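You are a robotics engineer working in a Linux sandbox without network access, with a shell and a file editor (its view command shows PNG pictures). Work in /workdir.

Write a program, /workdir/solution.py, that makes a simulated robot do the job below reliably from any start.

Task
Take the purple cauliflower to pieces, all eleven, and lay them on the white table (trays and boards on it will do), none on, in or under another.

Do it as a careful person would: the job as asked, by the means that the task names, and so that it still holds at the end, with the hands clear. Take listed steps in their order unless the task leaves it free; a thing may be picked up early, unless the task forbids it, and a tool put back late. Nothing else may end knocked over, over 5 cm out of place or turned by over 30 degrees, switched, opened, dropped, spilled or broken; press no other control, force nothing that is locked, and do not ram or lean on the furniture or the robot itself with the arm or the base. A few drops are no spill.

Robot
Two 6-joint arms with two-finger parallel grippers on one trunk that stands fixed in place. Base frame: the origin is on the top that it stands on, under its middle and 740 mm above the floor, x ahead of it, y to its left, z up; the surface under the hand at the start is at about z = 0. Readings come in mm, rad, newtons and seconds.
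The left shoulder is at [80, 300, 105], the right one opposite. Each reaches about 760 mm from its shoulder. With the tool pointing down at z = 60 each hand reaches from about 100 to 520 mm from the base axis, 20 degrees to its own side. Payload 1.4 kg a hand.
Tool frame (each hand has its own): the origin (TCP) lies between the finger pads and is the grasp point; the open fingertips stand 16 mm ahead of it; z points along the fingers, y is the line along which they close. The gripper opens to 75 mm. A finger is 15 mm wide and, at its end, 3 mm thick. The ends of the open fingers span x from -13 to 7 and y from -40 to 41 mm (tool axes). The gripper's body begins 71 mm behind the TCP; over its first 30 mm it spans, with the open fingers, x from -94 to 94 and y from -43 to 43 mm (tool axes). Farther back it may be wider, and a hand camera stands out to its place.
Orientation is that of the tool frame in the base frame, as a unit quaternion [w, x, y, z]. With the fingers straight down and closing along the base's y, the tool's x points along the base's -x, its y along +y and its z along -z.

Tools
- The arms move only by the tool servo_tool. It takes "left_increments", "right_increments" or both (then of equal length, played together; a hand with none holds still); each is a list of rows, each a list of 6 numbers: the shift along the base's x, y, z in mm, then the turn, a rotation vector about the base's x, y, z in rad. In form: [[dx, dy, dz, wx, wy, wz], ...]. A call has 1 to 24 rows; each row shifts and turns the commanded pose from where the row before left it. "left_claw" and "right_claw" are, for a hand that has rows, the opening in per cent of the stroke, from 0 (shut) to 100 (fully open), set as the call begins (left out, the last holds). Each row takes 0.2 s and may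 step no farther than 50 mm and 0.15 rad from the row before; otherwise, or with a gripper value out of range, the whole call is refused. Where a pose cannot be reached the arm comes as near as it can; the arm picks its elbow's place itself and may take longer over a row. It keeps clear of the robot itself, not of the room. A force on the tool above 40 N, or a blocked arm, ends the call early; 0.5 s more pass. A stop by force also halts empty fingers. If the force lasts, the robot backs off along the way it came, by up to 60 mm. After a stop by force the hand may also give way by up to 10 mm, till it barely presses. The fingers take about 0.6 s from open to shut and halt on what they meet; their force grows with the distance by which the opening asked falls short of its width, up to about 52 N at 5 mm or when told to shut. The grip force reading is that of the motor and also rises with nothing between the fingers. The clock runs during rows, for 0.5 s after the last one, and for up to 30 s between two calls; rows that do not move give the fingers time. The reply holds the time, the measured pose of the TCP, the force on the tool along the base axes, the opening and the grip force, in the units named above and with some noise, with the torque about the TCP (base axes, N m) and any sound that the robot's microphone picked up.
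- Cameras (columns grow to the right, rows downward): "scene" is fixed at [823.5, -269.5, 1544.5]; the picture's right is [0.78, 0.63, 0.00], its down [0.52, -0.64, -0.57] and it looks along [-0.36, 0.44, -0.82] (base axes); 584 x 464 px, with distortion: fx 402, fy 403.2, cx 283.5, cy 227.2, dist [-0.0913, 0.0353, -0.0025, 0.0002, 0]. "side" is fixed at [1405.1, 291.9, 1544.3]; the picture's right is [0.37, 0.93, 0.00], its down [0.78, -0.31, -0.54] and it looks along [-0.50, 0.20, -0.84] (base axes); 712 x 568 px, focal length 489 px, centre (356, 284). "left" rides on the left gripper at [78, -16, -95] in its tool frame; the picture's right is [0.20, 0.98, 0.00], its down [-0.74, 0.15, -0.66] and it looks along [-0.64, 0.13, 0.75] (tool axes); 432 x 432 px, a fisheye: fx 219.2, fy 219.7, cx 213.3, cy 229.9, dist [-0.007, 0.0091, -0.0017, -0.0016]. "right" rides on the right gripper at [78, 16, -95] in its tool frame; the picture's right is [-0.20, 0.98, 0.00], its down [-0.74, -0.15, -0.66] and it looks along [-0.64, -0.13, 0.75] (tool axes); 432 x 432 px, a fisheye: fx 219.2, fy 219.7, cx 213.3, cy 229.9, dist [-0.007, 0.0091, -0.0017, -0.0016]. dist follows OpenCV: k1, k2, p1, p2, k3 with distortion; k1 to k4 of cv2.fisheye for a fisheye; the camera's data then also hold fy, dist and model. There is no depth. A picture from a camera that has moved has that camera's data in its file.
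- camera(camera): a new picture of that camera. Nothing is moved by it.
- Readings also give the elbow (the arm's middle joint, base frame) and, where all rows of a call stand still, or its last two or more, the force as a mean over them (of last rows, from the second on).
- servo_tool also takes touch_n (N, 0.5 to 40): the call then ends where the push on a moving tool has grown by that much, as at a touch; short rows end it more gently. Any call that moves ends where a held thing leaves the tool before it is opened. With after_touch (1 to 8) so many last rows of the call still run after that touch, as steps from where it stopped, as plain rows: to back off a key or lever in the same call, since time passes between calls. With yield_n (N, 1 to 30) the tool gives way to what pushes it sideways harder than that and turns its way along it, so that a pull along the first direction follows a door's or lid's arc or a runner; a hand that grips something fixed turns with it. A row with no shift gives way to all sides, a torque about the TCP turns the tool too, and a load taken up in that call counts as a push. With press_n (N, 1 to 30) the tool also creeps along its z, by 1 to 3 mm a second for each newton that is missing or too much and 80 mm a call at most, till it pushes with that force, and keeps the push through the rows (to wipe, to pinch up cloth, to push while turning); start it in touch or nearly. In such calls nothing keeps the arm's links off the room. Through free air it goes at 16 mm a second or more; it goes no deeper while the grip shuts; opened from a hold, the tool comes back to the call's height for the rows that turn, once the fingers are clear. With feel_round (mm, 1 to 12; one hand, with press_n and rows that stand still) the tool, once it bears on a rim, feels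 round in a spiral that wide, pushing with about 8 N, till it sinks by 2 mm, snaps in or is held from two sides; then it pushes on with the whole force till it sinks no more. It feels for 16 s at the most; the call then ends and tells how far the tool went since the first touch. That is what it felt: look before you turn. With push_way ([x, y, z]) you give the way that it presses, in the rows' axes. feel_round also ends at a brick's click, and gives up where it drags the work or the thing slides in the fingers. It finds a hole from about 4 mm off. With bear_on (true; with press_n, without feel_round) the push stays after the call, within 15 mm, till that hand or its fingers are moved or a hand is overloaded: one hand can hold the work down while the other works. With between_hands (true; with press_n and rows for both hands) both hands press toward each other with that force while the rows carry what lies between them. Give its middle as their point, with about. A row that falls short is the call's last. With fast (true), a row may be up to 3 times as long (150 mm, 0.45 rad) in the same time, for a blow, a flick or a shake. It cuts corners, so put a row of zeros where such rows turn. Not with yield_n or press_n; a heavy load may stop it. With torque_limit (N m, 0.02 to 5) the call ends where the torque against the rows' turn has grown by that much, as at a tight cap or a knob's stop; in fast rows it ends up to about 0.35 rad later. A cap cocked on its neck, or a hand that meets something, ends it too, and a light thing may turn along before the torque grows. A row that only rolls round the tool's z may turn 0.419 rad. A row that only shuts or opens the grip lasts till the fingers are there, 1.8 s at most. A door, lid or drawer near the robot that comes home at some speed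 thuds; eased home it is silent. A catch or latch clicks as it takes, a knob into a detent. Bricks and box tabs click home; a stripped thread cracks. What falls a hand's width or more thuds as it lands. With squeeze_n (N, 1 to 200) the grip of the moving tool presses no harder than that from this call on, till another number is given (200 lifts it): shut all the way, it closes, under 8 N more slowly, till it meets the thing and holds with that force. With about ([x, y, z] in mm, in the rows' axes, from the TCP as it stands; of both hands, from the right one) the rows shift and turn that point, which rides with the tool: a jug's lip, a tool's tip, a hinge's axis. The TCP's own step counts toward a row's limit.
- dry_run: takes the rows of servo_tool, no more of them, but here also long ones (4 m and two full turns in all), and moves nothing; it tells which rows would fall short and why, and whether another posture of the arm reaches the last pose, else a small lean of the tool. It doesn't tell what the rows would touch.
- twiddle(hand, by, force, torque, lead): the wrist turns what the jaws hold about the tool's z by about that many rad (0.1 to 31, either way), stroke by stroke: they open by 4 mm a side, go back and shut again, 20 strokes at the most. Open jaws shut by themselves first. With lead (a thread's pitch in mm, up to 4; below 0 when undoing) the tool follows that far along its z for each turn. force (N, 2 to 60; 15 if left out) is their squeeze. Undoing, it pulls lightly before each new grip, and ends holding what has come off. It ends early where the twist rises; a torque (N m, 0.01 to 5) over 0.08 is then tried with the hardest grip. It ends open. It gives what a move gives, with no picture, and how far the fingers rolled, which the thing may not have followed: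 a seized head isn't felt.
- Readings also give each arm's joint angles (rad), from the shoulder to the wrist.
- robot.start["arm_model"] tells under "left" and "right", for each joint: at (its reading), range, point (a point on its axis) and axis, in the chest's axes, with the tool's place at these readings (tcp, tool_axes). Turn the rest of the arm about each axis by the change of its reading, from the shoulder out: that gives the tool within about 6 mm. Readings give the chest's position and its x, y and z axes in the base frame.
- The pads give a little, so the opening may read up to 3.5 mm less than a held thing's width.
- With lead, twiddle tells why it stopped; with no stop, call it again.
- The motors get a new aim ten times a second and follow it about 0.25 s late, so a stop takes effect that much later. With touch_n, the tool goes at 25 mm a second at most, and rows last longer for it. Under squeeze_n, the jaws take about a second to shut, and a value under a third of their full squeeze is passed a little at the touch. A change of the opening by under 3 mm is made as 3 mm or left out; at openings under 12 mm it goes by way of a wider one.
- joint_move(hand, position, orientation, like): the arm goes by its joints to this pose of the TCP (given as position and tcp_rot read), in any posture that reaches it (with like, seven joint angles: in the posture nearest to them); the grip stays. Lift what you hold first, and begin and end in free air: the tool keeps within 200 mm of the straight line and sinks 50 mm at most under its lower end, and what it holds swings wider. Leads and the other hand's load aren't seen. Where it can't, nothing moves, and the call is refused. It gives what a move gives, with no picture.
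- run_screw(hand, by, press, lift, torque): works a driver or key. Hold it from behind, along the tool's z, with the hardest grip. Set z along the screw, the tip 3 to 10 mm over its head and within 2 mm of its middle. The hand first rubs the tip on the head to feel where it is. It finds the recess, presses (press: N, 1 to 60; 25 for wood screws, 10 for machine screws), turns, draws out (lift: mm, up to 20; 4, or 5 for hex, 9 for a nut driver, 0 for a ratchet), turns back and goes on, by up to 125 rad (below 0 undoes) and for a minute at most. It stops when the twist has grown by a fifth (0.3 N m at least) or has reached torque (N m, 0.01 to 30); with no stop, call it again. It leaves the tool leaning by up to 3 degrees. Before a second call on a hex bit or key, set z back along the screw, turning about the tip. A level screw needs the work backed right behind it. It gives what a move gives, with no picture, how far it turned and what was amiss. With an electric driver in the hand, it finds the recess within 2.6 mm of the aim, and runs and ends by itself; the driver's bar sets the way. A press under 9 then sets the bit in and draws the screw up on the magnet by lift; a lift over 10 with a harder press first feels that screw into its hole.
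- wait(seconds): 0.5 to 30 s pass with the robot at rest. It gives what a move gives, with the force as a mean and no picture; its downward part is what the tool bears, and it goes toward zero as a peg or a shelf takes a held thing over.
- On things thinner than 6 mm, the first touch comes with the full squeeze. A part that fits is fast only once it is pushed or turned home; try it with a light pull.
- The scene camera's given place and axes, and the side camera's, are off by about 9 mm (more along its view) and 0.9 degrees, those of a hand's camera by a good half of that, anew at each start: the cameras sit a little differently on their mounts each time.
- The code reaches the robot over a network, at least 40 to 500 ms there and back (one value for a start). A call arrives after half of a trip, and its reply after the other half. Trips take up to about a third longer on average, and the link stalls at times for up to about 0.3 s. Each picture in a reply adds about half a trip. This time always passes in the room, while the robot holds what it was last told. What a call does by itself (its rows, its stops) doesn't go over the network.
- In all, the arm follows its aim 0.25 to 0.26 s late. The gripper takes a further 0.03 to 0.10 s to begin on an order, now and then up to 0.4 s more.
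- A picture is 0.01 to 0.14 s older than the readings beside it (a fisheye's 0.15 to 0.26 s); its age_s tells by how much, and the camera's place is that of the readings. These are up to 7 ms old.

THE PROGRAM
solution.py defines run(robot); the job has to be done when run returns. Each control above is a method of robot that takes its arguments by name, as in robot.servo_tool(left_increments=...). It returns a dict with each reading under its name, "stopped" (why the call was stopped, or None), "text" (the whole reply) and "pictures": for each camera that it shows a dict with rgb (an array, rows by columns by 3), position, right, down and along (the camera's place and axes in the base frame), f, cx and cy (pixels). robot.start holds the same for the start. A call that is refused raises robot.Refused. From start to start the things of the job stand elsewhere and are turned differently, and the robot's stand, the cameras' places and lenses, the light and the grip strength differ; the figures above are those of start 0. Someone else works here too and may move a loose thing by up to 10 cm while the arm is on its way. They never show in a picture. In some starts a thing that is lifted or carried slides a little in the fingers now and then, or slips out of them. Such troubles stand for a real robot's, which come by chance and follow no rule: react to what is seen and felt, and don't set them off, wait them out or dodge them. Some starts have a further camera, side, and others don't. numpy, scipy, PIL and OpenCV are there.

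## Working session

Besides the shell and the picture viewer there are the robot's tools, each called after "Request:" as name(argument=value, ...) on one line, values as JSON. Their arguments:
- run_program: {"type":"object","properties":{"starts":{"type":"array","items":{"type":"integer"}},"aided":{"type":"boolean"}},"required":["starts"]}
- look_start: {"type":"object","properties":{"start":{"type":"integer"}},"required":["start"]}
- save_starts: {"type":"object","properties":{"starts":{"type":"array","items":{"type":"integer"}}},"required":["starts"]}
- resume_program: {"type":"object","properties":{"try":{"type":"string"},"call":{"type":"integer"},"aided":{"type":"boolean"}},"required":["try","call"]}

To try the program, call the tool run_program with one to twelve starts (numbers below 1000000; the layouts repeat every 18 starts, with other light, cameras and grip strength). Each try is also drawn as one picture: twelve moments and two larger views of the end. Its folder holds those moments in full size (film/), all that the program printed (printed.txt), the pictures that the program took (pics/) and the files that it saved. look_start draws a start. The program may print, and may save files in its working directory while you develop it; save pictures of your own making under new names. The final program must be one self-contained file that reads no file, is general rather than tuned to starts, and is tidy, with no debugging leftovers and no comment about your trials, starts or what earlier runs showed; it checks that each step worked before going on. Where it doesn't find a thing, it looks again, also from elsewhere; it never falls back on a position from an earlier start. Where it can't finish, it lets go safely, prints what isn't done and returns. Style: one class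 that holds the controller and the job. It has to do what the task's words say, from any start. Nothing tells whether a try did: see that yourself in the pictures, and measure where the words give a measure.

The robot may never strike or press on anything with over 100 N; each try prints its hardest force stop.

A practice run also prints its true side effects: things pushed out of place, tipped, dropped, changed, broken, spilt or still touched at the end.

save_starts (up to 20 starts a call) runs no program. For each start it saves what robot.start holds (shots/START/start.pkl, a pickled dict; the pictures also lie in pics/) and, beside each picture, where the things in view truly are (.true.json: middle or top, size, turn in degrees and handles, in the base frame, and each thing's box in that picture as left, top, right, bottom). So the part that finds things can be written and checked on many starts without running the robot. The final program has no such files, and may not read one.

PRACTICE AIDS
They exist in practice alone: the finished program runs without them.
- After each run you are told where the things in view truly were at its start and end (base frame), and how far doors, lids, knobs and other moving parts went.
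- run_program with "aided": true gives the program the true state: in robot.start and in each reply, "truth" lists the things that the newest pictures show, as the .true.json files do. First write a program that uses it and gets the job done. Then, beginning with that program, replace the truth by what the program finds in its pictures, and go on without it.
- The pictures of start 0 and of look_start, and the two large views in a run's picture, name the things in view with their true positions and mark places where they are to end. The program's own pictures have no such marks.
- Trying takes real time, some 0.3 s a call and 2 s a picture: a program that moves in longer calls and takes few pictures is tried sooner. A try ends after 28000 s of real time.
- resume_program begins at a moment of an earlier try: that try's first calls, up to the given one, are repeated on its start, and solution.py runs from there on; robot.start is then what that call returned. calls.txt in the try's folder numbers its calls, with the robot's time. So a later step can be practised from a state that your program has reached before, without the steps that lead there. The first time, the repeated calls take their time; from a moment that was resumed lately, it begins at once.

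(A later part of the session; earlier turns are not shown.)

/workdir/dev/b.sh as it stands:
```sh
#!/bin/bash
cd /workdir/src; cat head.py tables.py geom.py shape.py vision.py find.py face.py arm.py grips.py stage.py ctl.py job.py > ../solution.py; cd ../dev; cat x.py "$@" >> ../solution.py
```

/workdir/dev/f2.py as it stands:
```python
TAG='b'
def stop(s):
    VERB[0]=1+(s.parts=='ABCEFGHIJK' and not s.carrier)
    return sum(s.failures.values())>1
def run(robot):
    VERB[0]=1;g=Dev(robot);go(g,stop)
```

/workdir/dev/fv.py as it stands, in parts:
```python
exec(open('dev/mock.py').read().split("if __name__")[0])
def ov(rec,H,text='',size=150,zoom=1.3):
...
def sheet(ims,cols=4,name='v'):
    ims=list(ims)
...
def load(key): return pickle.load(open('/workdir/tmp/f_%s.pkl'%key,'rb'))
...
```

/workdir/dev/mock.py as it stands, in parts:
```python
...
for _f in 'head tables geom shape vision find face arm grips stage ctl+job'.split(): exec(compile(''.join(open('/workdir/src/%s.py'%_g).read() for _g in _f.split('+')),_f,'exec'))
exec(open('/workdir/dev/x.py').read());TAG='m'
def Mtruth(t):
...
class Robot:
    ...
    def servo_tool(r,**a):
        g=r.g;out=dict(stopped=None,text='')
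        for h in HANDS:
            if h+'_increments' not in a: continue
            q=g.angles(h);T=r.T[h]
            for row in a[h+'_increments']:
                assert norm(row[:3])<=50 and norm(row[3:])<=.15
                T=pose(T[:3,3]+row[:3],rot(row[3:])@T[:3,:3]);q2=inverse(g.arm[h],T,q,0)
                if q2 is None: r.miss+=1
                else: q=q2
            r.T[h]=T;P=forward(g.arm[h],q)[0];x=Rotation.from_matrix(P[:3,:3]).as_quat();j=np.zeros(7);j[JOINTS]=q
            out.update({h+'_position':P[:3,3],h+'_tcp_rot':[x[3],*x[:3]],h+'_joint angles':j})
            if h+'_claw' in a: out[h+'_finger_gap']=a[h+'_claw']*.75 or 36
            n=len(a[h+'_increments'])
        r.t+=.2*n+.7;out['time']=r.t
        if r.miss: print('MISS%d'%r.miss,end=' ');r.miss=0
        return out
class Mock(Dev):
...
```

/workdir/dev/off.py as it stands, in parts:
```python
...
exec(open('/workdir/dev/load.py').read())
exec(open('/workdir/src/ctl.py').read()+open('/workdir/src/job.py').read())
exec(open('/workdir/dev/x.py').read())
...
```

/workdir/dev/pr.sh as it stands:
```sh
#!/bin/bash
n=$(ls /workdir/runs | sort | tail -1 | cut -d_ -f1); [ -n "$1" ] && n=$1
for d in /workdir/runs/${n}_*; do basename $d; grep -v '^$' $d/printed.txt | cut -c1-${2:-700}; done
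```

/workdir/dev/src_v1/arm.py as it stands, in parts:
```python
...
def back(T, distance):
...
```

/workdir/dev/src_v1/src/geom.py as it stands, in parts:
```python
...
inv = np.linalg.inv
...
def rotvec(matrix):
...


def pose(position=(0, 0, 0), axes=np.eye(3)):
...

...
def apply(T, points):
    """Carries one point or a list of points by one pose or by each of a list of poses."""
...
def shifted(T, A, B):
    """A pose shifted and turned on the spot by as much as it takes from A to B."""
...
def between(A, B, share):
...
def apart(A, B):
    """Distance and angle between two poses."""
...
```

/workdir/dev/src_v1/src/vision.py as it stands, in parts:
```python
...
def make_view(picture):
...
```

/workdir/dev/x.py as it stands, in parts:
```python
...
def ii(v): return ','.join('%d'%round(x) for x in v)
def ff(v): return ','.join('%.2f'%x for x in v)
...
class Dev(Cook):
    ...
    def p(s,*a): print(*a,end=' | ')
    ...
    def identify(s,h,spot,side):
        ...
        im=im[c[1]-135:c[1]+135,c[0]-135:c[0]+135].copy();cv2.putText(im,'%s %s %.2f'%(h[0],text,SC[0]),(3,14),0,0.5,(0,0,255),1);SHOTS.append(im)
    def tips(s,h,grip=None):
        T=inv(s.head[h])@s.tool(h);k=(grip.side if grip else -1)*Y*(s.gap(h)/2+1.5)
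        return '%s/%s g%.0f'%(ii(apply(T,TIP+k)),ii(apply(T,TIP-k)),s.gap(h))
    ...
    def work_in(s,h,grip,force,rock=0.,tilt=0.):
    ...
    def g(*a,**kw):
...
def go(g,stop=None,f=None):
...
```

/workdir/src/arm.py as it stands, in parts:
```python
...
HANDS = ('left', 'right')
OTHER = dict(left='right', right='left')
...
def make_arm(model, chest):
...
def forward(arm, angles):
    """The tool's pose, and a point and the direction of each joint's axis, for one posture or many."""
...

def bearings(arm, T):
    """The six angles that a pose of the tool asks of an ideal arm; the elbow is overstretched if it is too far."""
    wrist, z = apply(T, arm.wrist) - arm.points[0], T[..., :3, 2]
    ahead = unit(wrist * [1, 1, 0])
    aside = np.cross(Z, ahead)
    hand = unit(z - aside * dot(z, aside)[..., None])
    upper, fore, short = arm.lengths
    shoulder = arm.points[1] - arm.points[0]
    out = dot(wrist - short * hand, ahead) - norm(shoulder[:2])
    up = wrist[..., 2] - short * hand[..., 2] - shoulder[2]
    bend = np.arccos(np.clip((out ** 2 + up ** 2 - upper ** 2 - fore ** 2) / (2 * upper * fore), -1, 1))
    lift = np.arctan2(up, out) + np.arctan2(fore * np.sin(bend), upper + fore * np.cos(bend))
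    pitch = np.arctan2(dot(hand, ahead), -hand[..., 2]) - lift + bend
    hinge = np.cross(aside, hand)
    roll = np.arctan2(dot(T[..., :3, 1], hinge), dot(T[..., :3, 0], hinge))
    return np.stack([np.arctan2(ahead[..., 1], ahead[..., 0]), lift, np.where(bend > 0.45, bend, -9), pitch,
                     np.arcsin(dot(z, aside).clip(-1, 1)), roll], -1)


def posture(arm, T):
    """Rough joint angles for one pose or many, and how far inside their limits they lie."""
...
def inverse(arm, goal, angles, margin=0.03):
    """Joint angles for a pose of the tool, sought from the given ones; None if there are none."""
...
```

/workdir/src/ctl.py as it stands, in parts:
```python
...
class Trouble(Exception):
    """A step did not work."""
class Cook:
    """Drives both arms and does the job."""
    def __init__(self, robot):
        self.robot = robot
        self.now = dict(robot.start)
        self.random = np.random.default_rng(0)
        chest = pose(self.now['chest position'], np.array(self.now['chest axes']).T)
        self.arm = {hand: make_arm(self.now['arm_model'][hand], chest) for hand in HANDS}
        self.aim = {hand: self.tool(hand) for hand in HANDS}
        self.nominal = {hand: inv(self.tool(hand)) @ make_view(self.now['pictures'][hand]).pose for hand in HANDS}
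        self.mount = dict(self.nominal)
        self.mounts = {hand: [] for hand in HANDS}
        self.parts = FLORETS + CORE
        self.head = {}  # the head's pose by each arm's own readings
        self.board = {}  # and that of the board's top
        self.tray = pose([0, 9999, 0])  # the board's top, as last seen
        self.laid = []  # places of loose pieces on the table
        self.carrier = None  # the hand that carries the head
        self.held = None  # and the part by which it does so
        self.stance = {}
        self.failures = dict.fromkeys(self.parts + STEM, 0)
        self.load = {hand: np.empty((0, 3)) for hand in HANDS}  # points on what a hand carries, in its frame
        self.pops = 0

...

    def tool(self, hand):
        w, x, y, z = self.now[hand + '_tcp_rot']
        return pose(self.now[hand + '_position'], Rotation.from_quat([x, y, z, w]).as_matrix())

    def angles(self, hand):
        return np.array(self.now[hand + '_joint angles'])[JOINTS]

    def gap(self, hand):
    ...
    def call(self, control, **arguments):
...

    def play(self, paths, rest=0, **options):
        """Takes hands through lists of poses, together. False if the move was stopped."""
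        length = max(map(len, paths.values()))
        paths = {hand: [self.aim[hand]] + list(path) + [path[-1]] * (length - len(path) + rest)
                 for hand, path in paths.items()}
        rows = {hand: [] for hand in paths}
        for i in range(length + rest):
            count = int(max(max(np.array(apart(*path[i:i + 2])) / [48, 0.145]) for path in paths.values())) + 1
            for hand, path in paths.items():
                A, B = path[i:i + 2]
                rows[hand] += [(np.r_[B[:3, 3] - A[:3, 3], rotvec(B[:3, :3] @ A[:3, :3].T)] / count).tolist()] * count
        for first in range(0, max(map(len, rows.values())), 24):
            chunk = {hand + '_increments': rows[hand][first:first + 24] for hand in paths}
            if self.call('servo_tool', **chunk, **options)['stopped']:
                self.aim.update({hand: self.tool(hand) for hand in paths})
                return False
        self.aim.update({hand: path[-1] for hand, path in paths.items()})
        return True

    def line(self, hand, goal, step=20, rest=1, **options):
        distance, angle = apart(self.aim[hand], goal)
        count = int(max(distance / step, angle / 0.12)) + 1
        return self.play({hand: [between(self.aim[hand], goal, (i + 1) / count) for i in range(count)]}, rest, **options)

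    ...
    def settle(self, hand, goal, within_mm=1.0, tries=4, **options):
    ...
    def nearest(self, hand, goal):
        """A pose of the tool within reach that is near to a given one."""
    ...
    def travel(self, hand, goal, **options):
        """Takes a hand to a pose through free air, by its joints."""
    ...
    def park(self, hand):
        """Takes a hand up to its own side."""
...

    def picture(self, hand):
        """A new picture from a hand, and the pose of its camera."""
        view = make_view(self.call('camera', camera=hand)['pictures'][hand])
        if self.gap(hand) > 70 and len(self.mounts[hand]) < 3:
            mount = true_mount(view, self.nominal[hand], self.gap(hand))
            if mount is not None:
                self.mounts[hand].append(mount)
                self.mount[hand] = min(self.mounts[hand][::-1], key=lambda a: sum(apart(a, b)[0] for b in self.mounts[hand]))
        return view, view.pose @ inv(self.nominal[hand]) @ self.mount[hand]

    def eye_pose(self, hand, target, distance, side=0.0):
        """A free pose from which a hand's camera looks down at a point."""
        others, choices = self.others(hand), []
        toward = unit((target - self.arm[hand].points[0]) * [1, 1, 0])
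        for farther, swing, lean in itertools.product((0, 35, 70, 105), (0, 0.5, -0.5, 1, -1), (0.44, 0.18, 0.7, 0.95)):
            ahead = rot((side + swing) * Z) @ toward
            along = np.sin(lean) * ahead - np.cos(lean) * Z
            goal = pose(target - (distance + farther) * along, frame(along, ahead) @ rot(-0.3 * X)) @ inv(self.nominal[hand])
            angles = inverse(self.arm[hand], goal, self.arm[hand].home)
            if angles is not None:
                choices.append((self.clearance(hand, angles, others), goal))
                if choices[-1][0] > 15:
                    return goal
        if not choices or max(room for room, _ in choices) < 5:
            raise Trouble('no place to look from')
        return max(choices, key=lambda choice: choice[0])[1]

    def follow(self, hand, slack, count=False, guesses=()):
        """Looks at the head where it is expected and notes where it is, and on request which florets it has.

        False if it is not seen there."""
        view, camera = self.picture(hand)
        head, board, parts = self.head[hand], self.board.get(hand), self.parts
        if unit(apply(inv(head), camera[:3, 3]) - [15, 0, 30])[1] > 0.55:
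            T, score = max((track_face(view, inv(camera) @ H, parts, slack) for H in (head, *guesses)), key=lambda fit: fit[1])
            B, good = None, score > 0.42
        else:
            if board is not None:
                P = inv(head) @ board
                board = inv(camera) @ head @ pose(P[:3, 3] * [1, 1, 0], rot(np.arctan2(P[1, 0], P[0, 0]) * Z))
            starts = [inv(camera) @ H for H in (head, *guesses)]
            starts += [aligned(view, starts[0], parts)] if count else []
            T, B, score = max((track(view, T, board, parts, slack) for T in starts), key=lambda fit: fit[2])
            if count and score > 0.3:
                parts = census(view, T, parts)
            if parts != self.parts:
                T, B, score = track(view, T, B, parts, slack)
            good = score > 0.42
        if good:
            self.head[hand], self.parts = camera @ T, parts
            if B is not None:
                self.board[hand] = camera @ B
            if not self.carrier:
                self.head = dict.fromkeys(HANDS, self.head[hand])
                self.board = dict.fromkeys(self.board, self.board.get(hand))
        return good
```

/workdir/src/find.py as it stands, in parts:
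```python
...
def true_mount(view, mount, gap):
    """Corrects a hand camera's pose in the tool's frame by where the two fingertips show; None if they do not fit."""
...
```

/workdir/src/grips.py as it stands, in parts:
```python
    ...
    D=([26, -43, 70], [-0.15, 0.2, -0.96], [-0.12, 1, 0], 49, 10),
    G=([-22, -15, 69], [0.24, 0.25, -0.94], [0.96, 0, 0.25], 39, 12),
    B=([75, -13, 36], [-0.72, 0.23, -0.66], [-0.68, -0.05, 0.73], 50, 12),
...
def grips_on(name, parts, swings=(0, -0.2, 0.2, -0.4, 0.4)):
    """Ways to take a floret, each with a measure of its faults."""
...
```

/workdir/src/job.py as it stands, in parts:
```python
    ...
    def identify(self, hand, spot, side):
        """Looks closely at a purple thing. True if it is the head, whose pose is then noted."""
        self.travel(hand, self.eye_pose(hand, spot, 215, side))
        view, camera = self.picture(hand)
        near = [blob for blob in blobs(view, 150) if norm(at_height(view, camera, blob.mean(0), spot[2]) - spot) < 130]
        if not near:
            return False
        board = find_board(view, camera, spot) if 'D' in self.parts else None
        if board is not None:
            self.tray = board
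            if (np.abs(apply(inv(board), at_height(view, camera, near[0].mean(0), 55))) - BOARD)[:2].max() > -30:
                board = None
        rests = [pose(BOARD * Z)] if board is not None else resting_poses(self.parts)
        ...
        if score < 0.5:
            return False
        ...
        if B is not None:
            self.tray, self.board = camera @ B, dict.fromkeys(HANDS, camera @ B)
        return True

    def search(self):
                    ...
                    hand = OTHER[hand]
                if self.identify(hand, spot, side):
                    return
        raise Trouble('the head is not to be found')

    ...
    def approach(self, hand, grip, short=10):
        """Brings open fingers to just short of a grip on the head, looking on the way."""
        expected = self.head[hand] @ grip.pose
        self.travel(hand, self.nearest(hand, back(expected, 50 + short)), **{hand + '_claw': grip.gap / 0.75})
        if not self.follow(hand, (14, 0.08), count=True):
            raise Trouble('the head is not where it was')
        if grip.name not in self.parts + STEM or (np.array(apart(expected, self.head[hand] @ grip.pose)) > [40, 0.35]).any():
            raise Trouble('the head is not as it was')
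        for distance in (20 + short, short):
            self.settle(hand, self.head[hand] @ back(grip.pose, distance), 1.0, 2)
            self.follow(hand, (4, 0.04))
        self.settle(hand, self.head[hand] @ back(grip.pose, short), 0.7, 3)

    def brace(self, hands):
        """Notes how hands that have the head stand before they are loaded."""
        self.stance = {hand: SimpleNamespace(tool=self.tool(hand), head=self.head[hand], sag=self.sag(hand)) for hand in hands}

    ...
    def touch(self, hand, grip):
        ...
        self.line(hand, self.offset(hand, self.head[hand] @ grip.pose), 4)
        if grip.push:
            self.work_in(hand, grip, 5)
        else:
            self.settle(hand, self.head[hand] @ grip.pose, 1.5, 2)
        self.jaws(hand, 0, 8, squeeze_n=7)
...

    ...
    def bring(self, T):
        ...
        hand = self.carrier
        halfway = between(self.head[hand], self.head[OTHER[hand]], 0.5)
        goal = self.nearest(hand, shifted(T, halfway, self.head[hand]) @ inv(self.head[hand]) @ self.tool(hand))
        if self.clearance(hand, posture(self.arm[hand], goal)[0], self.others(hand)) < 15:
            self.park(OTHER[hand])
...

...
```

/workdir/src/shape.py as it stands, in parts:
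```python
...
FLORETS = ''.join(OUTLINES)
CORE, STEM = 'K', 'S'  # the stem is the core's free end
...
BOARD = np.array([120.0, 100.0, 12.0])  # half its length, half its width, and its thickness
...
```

```bash
cd /workdir; python - <<'E'
def sub(f,pairs):
    s=open(f).read()
    for a,b in pairs:
        if isinstance(a,tuple): a=s[s.index(a[0]):s.index(a[1])]
        assert a in s,(f,a)
        s=s.replace(a,b)
    open(f,'w').write(s)
open('dev/ed.py','w').write('''def sub(f,pairs):
    s=open(f).read()
    for a,b in pairs:
        if isinstance(a,tuple): i=s.index(a[0]);a=s[i:s.index(a[1],i)] if a[1] else s[i:]
        assert a in s,(f,a)
        s=s.replace(a,b)
    open(f,'w').write(s)
''')
sub('src/arm.py',[('''def bearings(arm, T):''','''def joint_errors(arms, pairs, levels):
    """How far each joint of both arms stands off its reading, going by sightings of the head.

    The two sightings of a pair show it in one place, and those in levels show it upright on the board."""
    def misses(x):
        def seen(sight):
            return forward(arms[sight.hand], sight.angles + x.reshape(2, 6)[HANDS.index(sight.hand)])[0] @ sight.head
        found = [x / 0.04]
        for A, B in (map(seen, pair) for pair in pairs):
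            found += [(apply(A, [15, -20, 20]) - apply(B, [15, -20, 20])) / 5, rotvec(A @ inv(B)) / 0.035]
        for A in map(seen, levels):
            found += [(apply(A, [20, -30, 0]) - BOARD)[2:] / 4, A[:2, 2] / 0.02]
        return np.concatenate(found)

    return dict(zip(HANDS, least_squares(misses, np.zeros(12), loss='soft_l1', f_scale=2, x_scale=0.04).x.reshape(2, 6)))


def bearings(arm, T):''')])
sub('src/ctl.py',[
(("        self.arm = {hand: make_arm","        self.parts = FLORETS"),'''        self.ideal = {hand: make_arm(self.now['arm_model'][hand], chest) for hand in HANDS}  # the arms as they are read
        self.arm = dict(self.ideal)  # and as they are thought to be
        self.pairs, self.levels = [], []
        self.told = {hand: self.reading(hand) for hand in HANDS}  # the commanded poses
        self.aim = dict(self.told)  # and where they truly lie
        self.nominal = {hand: inv(self.reading(hand)) @ make_view(self.now['pictures'][hand]).pose for hand in HANDS}
        self.mount = dict(self.nominal)
        self.mounts = {hand: [] for hand in HANDS}
        for hand in HANDS:
            self.check_mount(hand, make_view(self.now['pictures'][hand]))
'''),
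("  # the head's pose by each arm's own readings","  # the head's pose as each hand has seen it"),
("    def tool(self, hand):\n","    def reading(self, hand):\n"),
("    def angles(self, hand):",'''    def correction(self, hand, angles):
        """The motion that takes the tool from where it is read to where it is thought to be."""
        return forward(self.arm[hand], angles)[0] @ inv(forward(self.ideal[hand], angles)[0])

    def tool(self, hand):
        return self.correction(hand, self.angles(hand)) @ self.reading(hand)

    def angles(self, hand):'''),
(("    def play(self, paths","    def line(self"),'''    def as_read(self, hand, path):
        """The poses that an arm has to be told for its tool to go along a path."""
        angles, told = self.angles(hand), []
        for T in path:
            found = inverse(self.arm[hand], T, angles, -0.5)
            angles = angles if found is None else found
            told.append(inv(self.correction(hand, angles)) @ T)
        return told

    def play(self, paths, rest=0, **options):
        """Takes hands through lists of poses, together. False if the move was stopped."""
        length = max(map(len, paths.values())) + rest
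        told = {hand: [self.told[hand]] + self.as_read(hand, path + path[-1:] * (length - len(path)))
                for hand, path in paths.items()}
        rows = {hand: [] for hand in paths}
        for i in range(length):
            count = int(max(max(np.array(apart(*path[i:i + 2])) / [48, 0.145]) for path in told.values())) + 1
            for hand, path in told.items():
                A, B = path[i:i + 2]
                row = np.r_[B[:3, 3] - A[:3, 3], rotvec(B[:3, :3] @ A[:3, :3].T)] / count
                rows[hand] += [(row * (np.abs(row).max() > 0.002)).tolist()] * count
        for first in range(0, max(map(len, rows.values())), 24):
            chunk = {hand + '_increments': rows[hand][first:first + 24] for hand in paths}
            if self.call('servo_tool', **chunk, **options)['stopped']:
                for hand in paths:
                    self.told[hand], self.aim[hand] = self.reading(hand), self.tool(hand)
                return False
        for hand in paths:
            self.told[hand], self.aim[hand] = told[hand][-1], paths[hand][-1]
        return True

'''),
(("    def picture(self, hand):","    def eye_pose"),'''    def check_mount(self, hand, view):
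        """Notes how a hand's camera sits on it, going by the open fingers in its picture."""
        if self.gap(hand) > 70 and len(self.mounts[hand]) < 5:
            mount = true_mount(view, self.nominal[hand], self.gap(hand))
            if mount is not None:
                self.mounts[hand].append(mount)
                self.mount[hand] = min(self.mounts[hand][::-1], key=lambda a: sum(apart(a, b)[0] for b in self.mounts[hand]))

    def picture(self, hand):
        """A new picture from a hand, and the pose of its camera."""
        view = make_view(self.call('camera', camera=hand)['pictures'][hand])
        self.check_mount(hand, view)
        return view, self.correction(hand, self.angles(hand)) @ view.pose @ inv(self.nominal[hand]) @ self.mount[hand]

    def sighting(self, hand):
        """Where the head is from a hand, and how that arm stands."""
        angles = self.angles(hand)
        return SimpleNamespace(hand=hand, angles=angles, head=inv(forward(self.arm[hand], angles)[0]) @ self.head[hand])

    def calibrate(self, hand, earlier=None):
        """Refines the arms' models by the head as a hand has just seen it, and as it was seen or is held by the other."""
        if self.carrier or earlier:
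            self.pairs.append((self.sighting(hand), earlier or self.sighting(self.carrier)))
        if self.board:
            self.levels.append(self.sighting(hand))
        for each, errors in joint_errors(self.ideal, self.pairs, self.levels).items():
            before, angles = self.tool(each), inverse(self.arm[each], self.aim[each], self.angles(each), -0.5)
            self.arm[each] = SimpleNamespace(**{**vars(self.ideal[each]), 'home': self.ideal[each].home - errors})
            self.aim[each] = self.correction(each, self.angles(each) if angles is None else angles) @ self.told[each]
            for poses in (self.head, self.board):
                if each in poses:
                    poses[each] = self.tool(each) @ inv(before) @ poses[each]
        self.share(hand)

    def share(self, hand):
        """Has both hands go by what one has seen of a head that lies on the table."""
        if not self.carrier:
            self.head = dict.fromkeys(HANDS, self.head[hand])
            self.board = dict.fromkeys(self.board, self.board.get(hand))

'''),
('''            if not self.carrier:
                self.head = dict.fromkeys(HANDS, self.head[hand])
                self.board = dict.fromkeys(self.board, self.board.get(hand))
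        return good''','''            self.share(hand)
        return good'''),
])
sub('src/job.py',[
('''            self.tray, self.board = camera @ B, dict.fromkeys(HANDS, camera @ B)
        return True
''','''            self.board = dict.fromkeys(HANDS, camera @ B)
        self.calibrate(hand)
        return True

    def compare(self, hand):
        """Has the other hand look at the head that one hand has just seen."""
        other, earlier = OTHER[hand], self.sighting(hand)
        self.park(hand)
        spot = apply(self.head[other], [20, -30, 35])
        self.travel(other, self.eye_pose(other, spot, 215))
        if self.follow(other, (20, 0.12), count=True):
            self.calibrate(other, earlier)
        self.tray = self.board.get(other, self.tray)
'''),
('''                if self.identify(hand, spot, side):
                    return
''','''                if self.identify(hand, spot, side):
                    return None if self.pairs else self.compare(hand)
'''),
(("        expected = self.head[hand] @ grip.pose","    def brace"),'''        expected = self.head[hand] @ grip.pose
        self.travel(hand, self.nearest(hand, back(expected, (70 if self.carrier else 50) + short)), **{hand + '_claw': grip.gap / 0.75})
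        if not self.follow(hand, (16, 0.1), count=True):
            raise Trouble('the head is not where it was')
        surprise = np.array(apart(expected, self.head[hand] @ grip.pose))
        self.calibrate(hand)
        if grip.name not in self.parts + STEM or (surprise > [55, 0.35]).any():
            raise Trouble('the head is not as it was')
        for distance in (25 + short, short):
            self.settle(hand, self.head[hand] @ back(grip.pose, distance), 1.0, 2)
            self.follow(hand, (4, 0.04))
        self.settle(hand, self.head[hand] @ back(grip.pose, short), 0.7, 3)

'''),
('''        if grip.push:
            self.work_in(hand, grip, 5)
        else:
''','''        if grip.push and self.carrier:
            self.work_in(hand, grip, 5)
        elif grip.push:
            for _ in range(4):
                before = self.tool(hand)
                self.line(hand, back(self.aim[hand], -3.5), 4)
                if (inv(before) @ self.tool(hand))[2, 3] < 1.5:
                    break
        else:
'''),
('''        halfway = between(self.head[hand], self.head[OTHER[hand]], 0.5)
        goal = self.nearest(hand, shifted(T, halfway, self.head[hand]) @ inv(self.head[hand]) @ self.tool(hand))
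''','''        goal = self.nearest(hand, T @ inv(self.head[hand]) @ self.tool(hand))
'''),
])
sub('src/grips.py',[("G=([-22, -15, 69]","G=([-23, -15, 68]")])
sub('dev/x.py',[("    def tips(s,h,grip=None):","""    def calibrate(s,h,e=None):
        Cook.calibrate(s,h,e)
        if e or VERB[0]>1: s.p('cal',*(ii(np.degrees(s.ideal[x].home-s.arm[x].home)) for x in HANDS),'mount',*('%d:%s'%(len(s.mounts[x]),ii(s.mount[x][:3,3]-s.nominal[x][:3,3])) for x in HANDS))
    def tips(s,h,grip=None):""")])
sub('dev/mock.py',[("q2=inverse(g.arm[h],T,q,0)","q2=inverse(g.ideal[h],T,q,0)"),("P=forward(g.arm[h],q)[0]","P=forward(g.ideal[h],q)[0]"),
("        return True\n    def touch","        s.calibrate(h);return True\n    def touch")])
E
python dev/mock.py 1 | cut -c1-150; bash dev/b.sh f2.py
```

```text
== start 1
@0 t0 ABCDEFGHIJK: 168,-31,12 yaw87 | cal 0,0,0,0,0,0 0,0,0,0,0,0 mount 1:-4,-3,-1 1:6,-2,4 | 
@5 t19 ABCDEFGHIJK: D l f0.4 cost0.5 | lay 286,162 | 
@30 t78 ABCEFGHIJK: G r f0.4 cost0.5 | 
@47 t108 ABCEFGHIJK: stage7.1 393,103,223 up0.3 | K l f0.0  | lay 464,-255 | 
@67 t155 ABCEFHIJK: stage6.8 416,26,114 up0.3 | B r f0.0  | lay 365,-209 | 
@89 t201 ACEFHIJK: stage11.8 415,38,221 up0.4 | I r f0.4  | lay 568,-219 | 
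@110 t250 ACEFHJK: stage7.5 347,62,167 up0.1 | J r f0.5  | lay 464,-146 | 
@128 t291 ACEFHK: stage7.4 453,36,248 up0.3 | H r f1.8  | lay 268,-183 | 
@147 t332 ACEFK: stage6.5 236,40,243 up0.9 | E r f0.4  | lay 563,-105 | 
@168 t375 ACFK: stage7.3 240,-10,282 up0.9 | F r f0.5  | lay 389,-71 | 
@189 t420 ACK: stage10.9 496,101,179 up-0.1 | C r f0.9  | lay 517,5 | 
@207 t463 AK: stage7.2 473,33,127 up0.1 | A r f0.4  | lay 386,47 | 
@226 t508 K: 
@227 t511 K: lay 411,246 | 
@233 t524 K: 
end K t527 cpu7
```

```bash
cd /workdir; cat > dev/f2.py <<'E'
TAG='d'
def run(robot):
    VERB[0]=1;g=Dev(robot);go(g,lambda s:sum(s.failures.values())>1)
E
bash dev/b.sh f2.py
```

```text
(no output)
```

Request:
run_program(starts=[1,2])

```text
start 1: the program ran to its end; ended at 456 s after 240 calls; force stops 0; side effects: cf core is still touched; picture: runs/124_start1/film.png
truly, at the start (base frame, mm): white table top [345.0, -31.0, 0.0], turned 90.0 degrees; purple cauliflower middle [187.0, -32.0, 31.0], turned 87.0 degrees; purple floret middle [191.0, 30.0, 30.0], turned 87.0 degrees; purple floret middle [191.0, 19.0, 55.0], turned 87.0 degrees; purple floret middle [189.0, -7.0, 71.0], turned 87.0 degrees; purple floret middle [194.0, -34.0, 67.0], turned 87.0 degrees; purple floret middle [189.0, -52.0, 55.0], turned 87.0 degrees; purple floret middle [208.0, -52.0, 35.0], turned 87.0 degrees; crank knob middle [305.0, -250.0, -222.0], turned 90.0 degrees; yellow parts board middle [206.0, -12.0, 6.0], turned -93.0 degrees; grinding ring middle [310.0, 195.0, -231.0], turned -90.0 degrees; green hopper middle [395.0, -140.0, -220.0], turned -90.0 degrees; blue parts board middle [305.0, -165.0, -244.0], turned -90.0 degrees; bearing wheel middle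 [220.0, 195.0, -233.0], turned -90.0 degrees; blue parts board middle [305.0, 115.0, -231.0], turned -90.0 degrees; hopper lid middle [305.0, -85.0, -229.0], turned -90.0 degrees
truly, at the end (base frame, mm): white table top [345.0, -31.0, 0.0], turned 90.0 degrees; purple cauliflower middle [469.0, 46.0, 302.0], turned 28.0 degrees; purple floret middle [499.0, 62.0, 251.0], turned 28.0 degrees; purple floret middle [367.0, -227.0, 14.0], turned 144.0 degrees; purple floret middle [499.0, 35.0, 257.0], turned 28.0 degrees; purple floret middle [516.0, 272.0, 12.0], turned 107.0 degrees; purple floret middle [508.0, 30.0, 286.0], turned 28.0 degrees; purple floret middle [488.0, 14.0, 274.0], turned 28.0 degrees; purple floret middle [482.0, -267.0, 26.0], turned 75.0 degrees; purple floret middle [479.0, 12.0, 299.0], turned 28.0 degrees; purple floret middle [572.0, -186.0, 14.0], turned 155.0 degrees; purple floret middle [513.0, -123.0, 8.0], turned 39.0 degrees; yellow parts board middle [206.0, -12.0, 6.0], turned -93.0 degrees
truly, parts that move: window handle turns from 0 (shut) to 90 (open) degrees: 0 at the start, 0 to 0 on the way, 0 at the end

start 2: the program ran to its end; ended at 202 s after 110 calls; force stops 0; side effects: cf core is still touched; floret p2 is still touched; picture: runs/124_start2/film.png
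truly, at the start (base frame, mm): white table top [345.0, -31.0, 0.0], turned 90.0 degrees; purple cauliflower middle [202.0, -36.0, 31.0], turned 114.0 degrees; purple floret middle [177.0, 21.0, 30.0], turned 114.0 degrees; purple floret middle [183.0, 11.0, 55.0], turned 114.0 degrees; purple floret middle [193.0, -13.0, 71.0], turned 114.0 degrees; purple floret middle [213.0, 0.0, 56.0], turned 114.0 degrees; purple floret middle [228.0, 3.0, 32.0], turned 114.0 degrees; purple floret middle [210.0, -35.0, 67.0], turned 114.0 degrees; purple floret middle [234.0, -23.0, 38.0], turned 114.0 degrees; purple floret middle [213.0, -52.0, 55.0], turned 114.0 degrees; purple floret middle [231.0, -44.0, 35.0], turned 114.0 degrees; yellow parts board middle [210.0, -9.0, 6.0], turned -66.0 degrees; crank knob middle [305.0, -250.0, -222.0], turned 90.0 degrees; grinding ring middle [310.0, 195.0, -231.0], turned -90.0 degrees; green hopper middle [395.0, -140.0, -220.0], turned -90.0 degrees; bearing wheel middle [220.0, 195.0, -233.0], turned -90.0 degrees
truly, at the end (base frame, mm): white table top [345.0, -31.0, 0.0], turned 90.0 degrees; purple cauliflower middle [400.0, 36.0, 255.0], turned 9.0 degrees; purple floret middle [437.0, 42.0, 304.0], turned 9.0 degrees; purple floret middle [411.0, 34.0, 310.0], turned 9.0 degrees; purple floret middle [433.0, 16.0, 295.0], turned 9.0 degrees; purple floret middle [320.0, 159.0, 14.0], turned 164.0 degrees; purple floret middle [402.0, 10.0, 291.0], turned 9.0 degrees; purple floret middle [422.0, -1.0, 273.0], turned 9.0 degrees; purple floret middle [372.0, 21.0, 274.0], turned 9.0 degrees; purple floret middle [401.0, 1.0, 256.0], turned 9.0 degrees; purple floret middle [371.0, 26.0, 252.0], turned 9.0 degrees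; purple floret middle [391.0, 12.0, 240.0], turned 9.0 degrees; yellow parts board middle [210.0, -9.0, 6.0], turned -66.0 degrees
```

```bash
cd /workdir; bash dev/pr.sh "" 600
```

```text
124_start1
key d8567
@0 t0 ABCDEFGHIJK: id l 202,-37,35 True 0.63 163,-27,11 yaw91 up -0.01,0.01,1.00 | cal 1,1,0,2,2,-2 2,0,0,0,2,-1 mount 3:-4,-3,0 2:6,-2,4 | 
@8 t24 ABCDEFGHIJK: D l z -0.34,0.17,-0.92 s1 cost0.5 | touch 25,-35,69/22,-2,77 g31 | w10 27,-28,60 g32 | w12 26,-18,55 g32 | <pop> | w12 25,-7,51 g33 | see l 0.49 -11,6,-33 5°  | lay 469,254 | 
@37 t83 ABCEFGHIJK: G r z 0.24,0.25,-0.94 s-1 cost0.1 | touch -16,-12,67/11,-13,73 g25 | took -15,-11,65/9,-11,71 g22 | see r 0.51 2,0,-2 3°  | 
@60 t118 ABCEFGHIJK: stage7.6 429,96,232 up0.4 | K l z 0.25,-0.97,0.00 s1  | touch 17,-20,-2/17,-19,38 g37 | g37 | hold ok 0.60 -1,-2,-2 -1,-1,1° g36.6 | <pop> | pull True F21 (18:18) g21,37 | lay 496,-257 | 
@93 t190 ABCEFHIJK: see l 0.48 -7,5,4 2°  | stage6.8 403,41,105 up0.3 | B r z -0.72,0.23,-0.66 s-1  | touch 69,-14,41/45,-16,67 g32 | took 65,-10,39/46,-12,62 g27 | see l 0.80 6,-5,-3 1°  | hold ok 0.80 -1,-1,-2 -3,-1,0° g36.5 | <pop> | pull True F24 (21:16) g26,36 | lay 376,-235 | 
@129 t254 ACEFHIJK: stage11.9 397,58,235 up0.4 | I r z 0.44,0.05,-0.90 s1  | touch -34,-25,18/3,-24,36 g38 | took -33,-22,24/-9,-23,35 g24 | see l 0.57 -9,8,5 2°  | hold NO 0.57 -8,4,7 -7,0,0° g36.2 | hold NO 0.65 -9,1,6 -2,1,1° g36.3 | <pop> | pull True F33 (30:20) g20,36 | lay 585,-198 | 
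@186 t356 ACEFHJK: stage7.4 349,-24,155 up0.1 | J r z 0.55,0.72,-0.42 s1  | touch -25,-42,-4/-18,-26,30 g35 | took -24,-41,-2/-19,-28,27 g30 | hold NO 0.46 -4,1,5 0,3,-3° g36.3 | hold ok 0.44 -2,1,0 1,-1,0° g37.0 | <pop> | pull True F24 (21:15) g29,37 | lay 518,-100 | 
@231 t437 ACEFHK: stage7.8 457,8,321 up0.6 | H r z 0.57,0.80,-0.20 s-1  | Trying again: a pose is out of reach
@236 t448 ACEFHK: see l 0.61 7,-4,-1 1°  | stage9.3 454,70,296 up0.5 | H r z 0.57,0.80,-0.20 s-1  | Trying again: a pose is out of reach
@240 t455 ACEFHK: 
END @240 t455 cpu37 ACEFHK
124_start2
key d9568
@0 t0 ABCDEFGHIJK: id l 195,10,35 True 0.70 195,-32,13 yaw114 up 0.01,0.01,1.00 | see r 0.32 25,16,3 6°  | cal 3,0,-1,-2,2,0 -2,1,0,4,2,0 mount 3:1,-2,-8 1:4,-1,-8 | 
@8 t21 ABCDEFGHIJK: D l z -0.34,0.17,-0.92 s1 cost0.5 | touch 24,-36,70/21,-2,77 g33 | w10 22,-32,62 g35 | <pop> | w12 19,-24,54 g34 | see l 0.48 -11,11,-30 7°  | lay 336,143 | 
@36 t72 ABCEFGHIJK: G r z 0.25,0.05,-0.97 s-1 cost0.5 | touch -13,-17,65/14,-17,72 g26 | took -15,-17,62/10,-17,68 g23 | see r 0.49 4,-2,-3 5°  | 
@61 t106 ABCEFGHIJK: stage7.5 387,17,235 up0.4 | K l z 0.25,-0.97,0.00 s1  | touch 19,-20,-3/19,-20,37 g37 | g36 | see l 0.68 -1,-7,1 7°  | hold NO 0.68 -4,-1,-6 -6,-4,2° g35.6 | hold ok 0.65 0,-2,-1 -1,0,0° g36.4 | STOP row 4 (right hand): held thing left tool | pull True F21 (18:17) g0,36 | Trying again: the floret slipped out of the fingers
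@99 t174 ABCEFGHIJK: stage7.9 423,44,250 up0.5 | G r z 0.25,0.05,-0.97 s1  | Trying again: the head is not as it was
@110 t201 ABCEFGHIJK: 
END @110 t201 cpu22 ABCEFGHIJK
```

```bash
cd /workdir; python dev/fv.py d9568; cat > dev/t3.py <<'E'
exec(open('dev/fv.py').read().split("if __name__=='__main__':\n    F")[0])
F=load('d9568');R={r['n']:r for r in F};ns=sorted(R)
sheet([ov(R[n],R[n]['new']) for n in [n for n in ns if n>56]][:12],4)
r=R[ns[-1]];print(apart(r['old'],r['new']))
g=Mock(Robot(1));g.__dict__.update(pickle.load(open('dev/st/d8567_236.pkl','rb')))
for gr in grips_on('H',g.parts):
    T=g.head['right']@gr.pose;print(ff(gr.pose[:3,2]),gr.side,[ff([posture(g.arm['right'],back(T,d))[1]]) for d in (0,60,80)],ff(posture(g.arm['right'],back(T,80))[0]))
E
python dev/t3.py
```

```text
[(8, 'r', 0.32), (11, 'l', 0.57), (14, 'l', 0.66), (17, 'l', 0.61), (30, 'l', 0.48), (39, 'r', 0.5), (42, 'r', 0.54), (45, 'r', 0.49), (59, 'r', 0.47), (61, 'r', 0.49), (65, 'l', 0.68), (68, 'l', 0.67), (71, 'l', 0.65), (81, 'l', 0.68), (83, 'l', 0.64), (86, 'l', 0.65), (91, 'l', 0.65), (100, 'l', 0.76), (106, 'r', 0.56)]
(np.float64(21.97747013624708), np.float64(0.386465525506271))
0.20,0.95,-0.22 -1 ['-0.18', '-8.79', '-8.79'] -0.01,1.11,-8.76,2.78,0.11,-0.02
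0.20,0.95,-0.22 1 ['-0.17', '-8.79', '-8.79'] -0.01,0.95,-8.76,2.94,0.11,3.11
0.39,0.89,-0.22 -1 ['0.02', '-8.79', '-8.79'] -0.02,0.91,-8.76,2.05,0.21,0.89
0.39,0.89,-0.22 1 ['0.06', '-8.79', '-8.79'] 0.03,0.72,-8.76,2.05,0.21,-2.06
0.00,0.98,-0.22 -1 ['-2.46', '-8.79', '-8.79'] 0.02,1.32,-8.76,3.55,0.19,-0.99
0.00,0.98,-0.22 1 ['-2.37', '-8.79', '-8.79'] -0.02,1.15,-8.76,3.66,0.22,2.21
0.57,0.80,-0.20 -1 ['0.22', '-8.79', '-8.79'] -0.01,0.69,-8.76,1.73,0.38,1.22
0.57,0.80,-0.20 1 ['0.30', '-8.79', '-8.79'] 0.09,0.61,-8.76,1.80,0.42,-1.70
-0.20,0.96,-0.20 -1 ['-8.79', '-8.79', '-8.79'] 0.06,1.43,-8.76,3.79,0.33,-1.34
-0.20,0.96,-0.20 1 ['-2.36', '-8.79', '-8.79'] -0.01,1.27,-8.76,3.84,0.39,1.92
```

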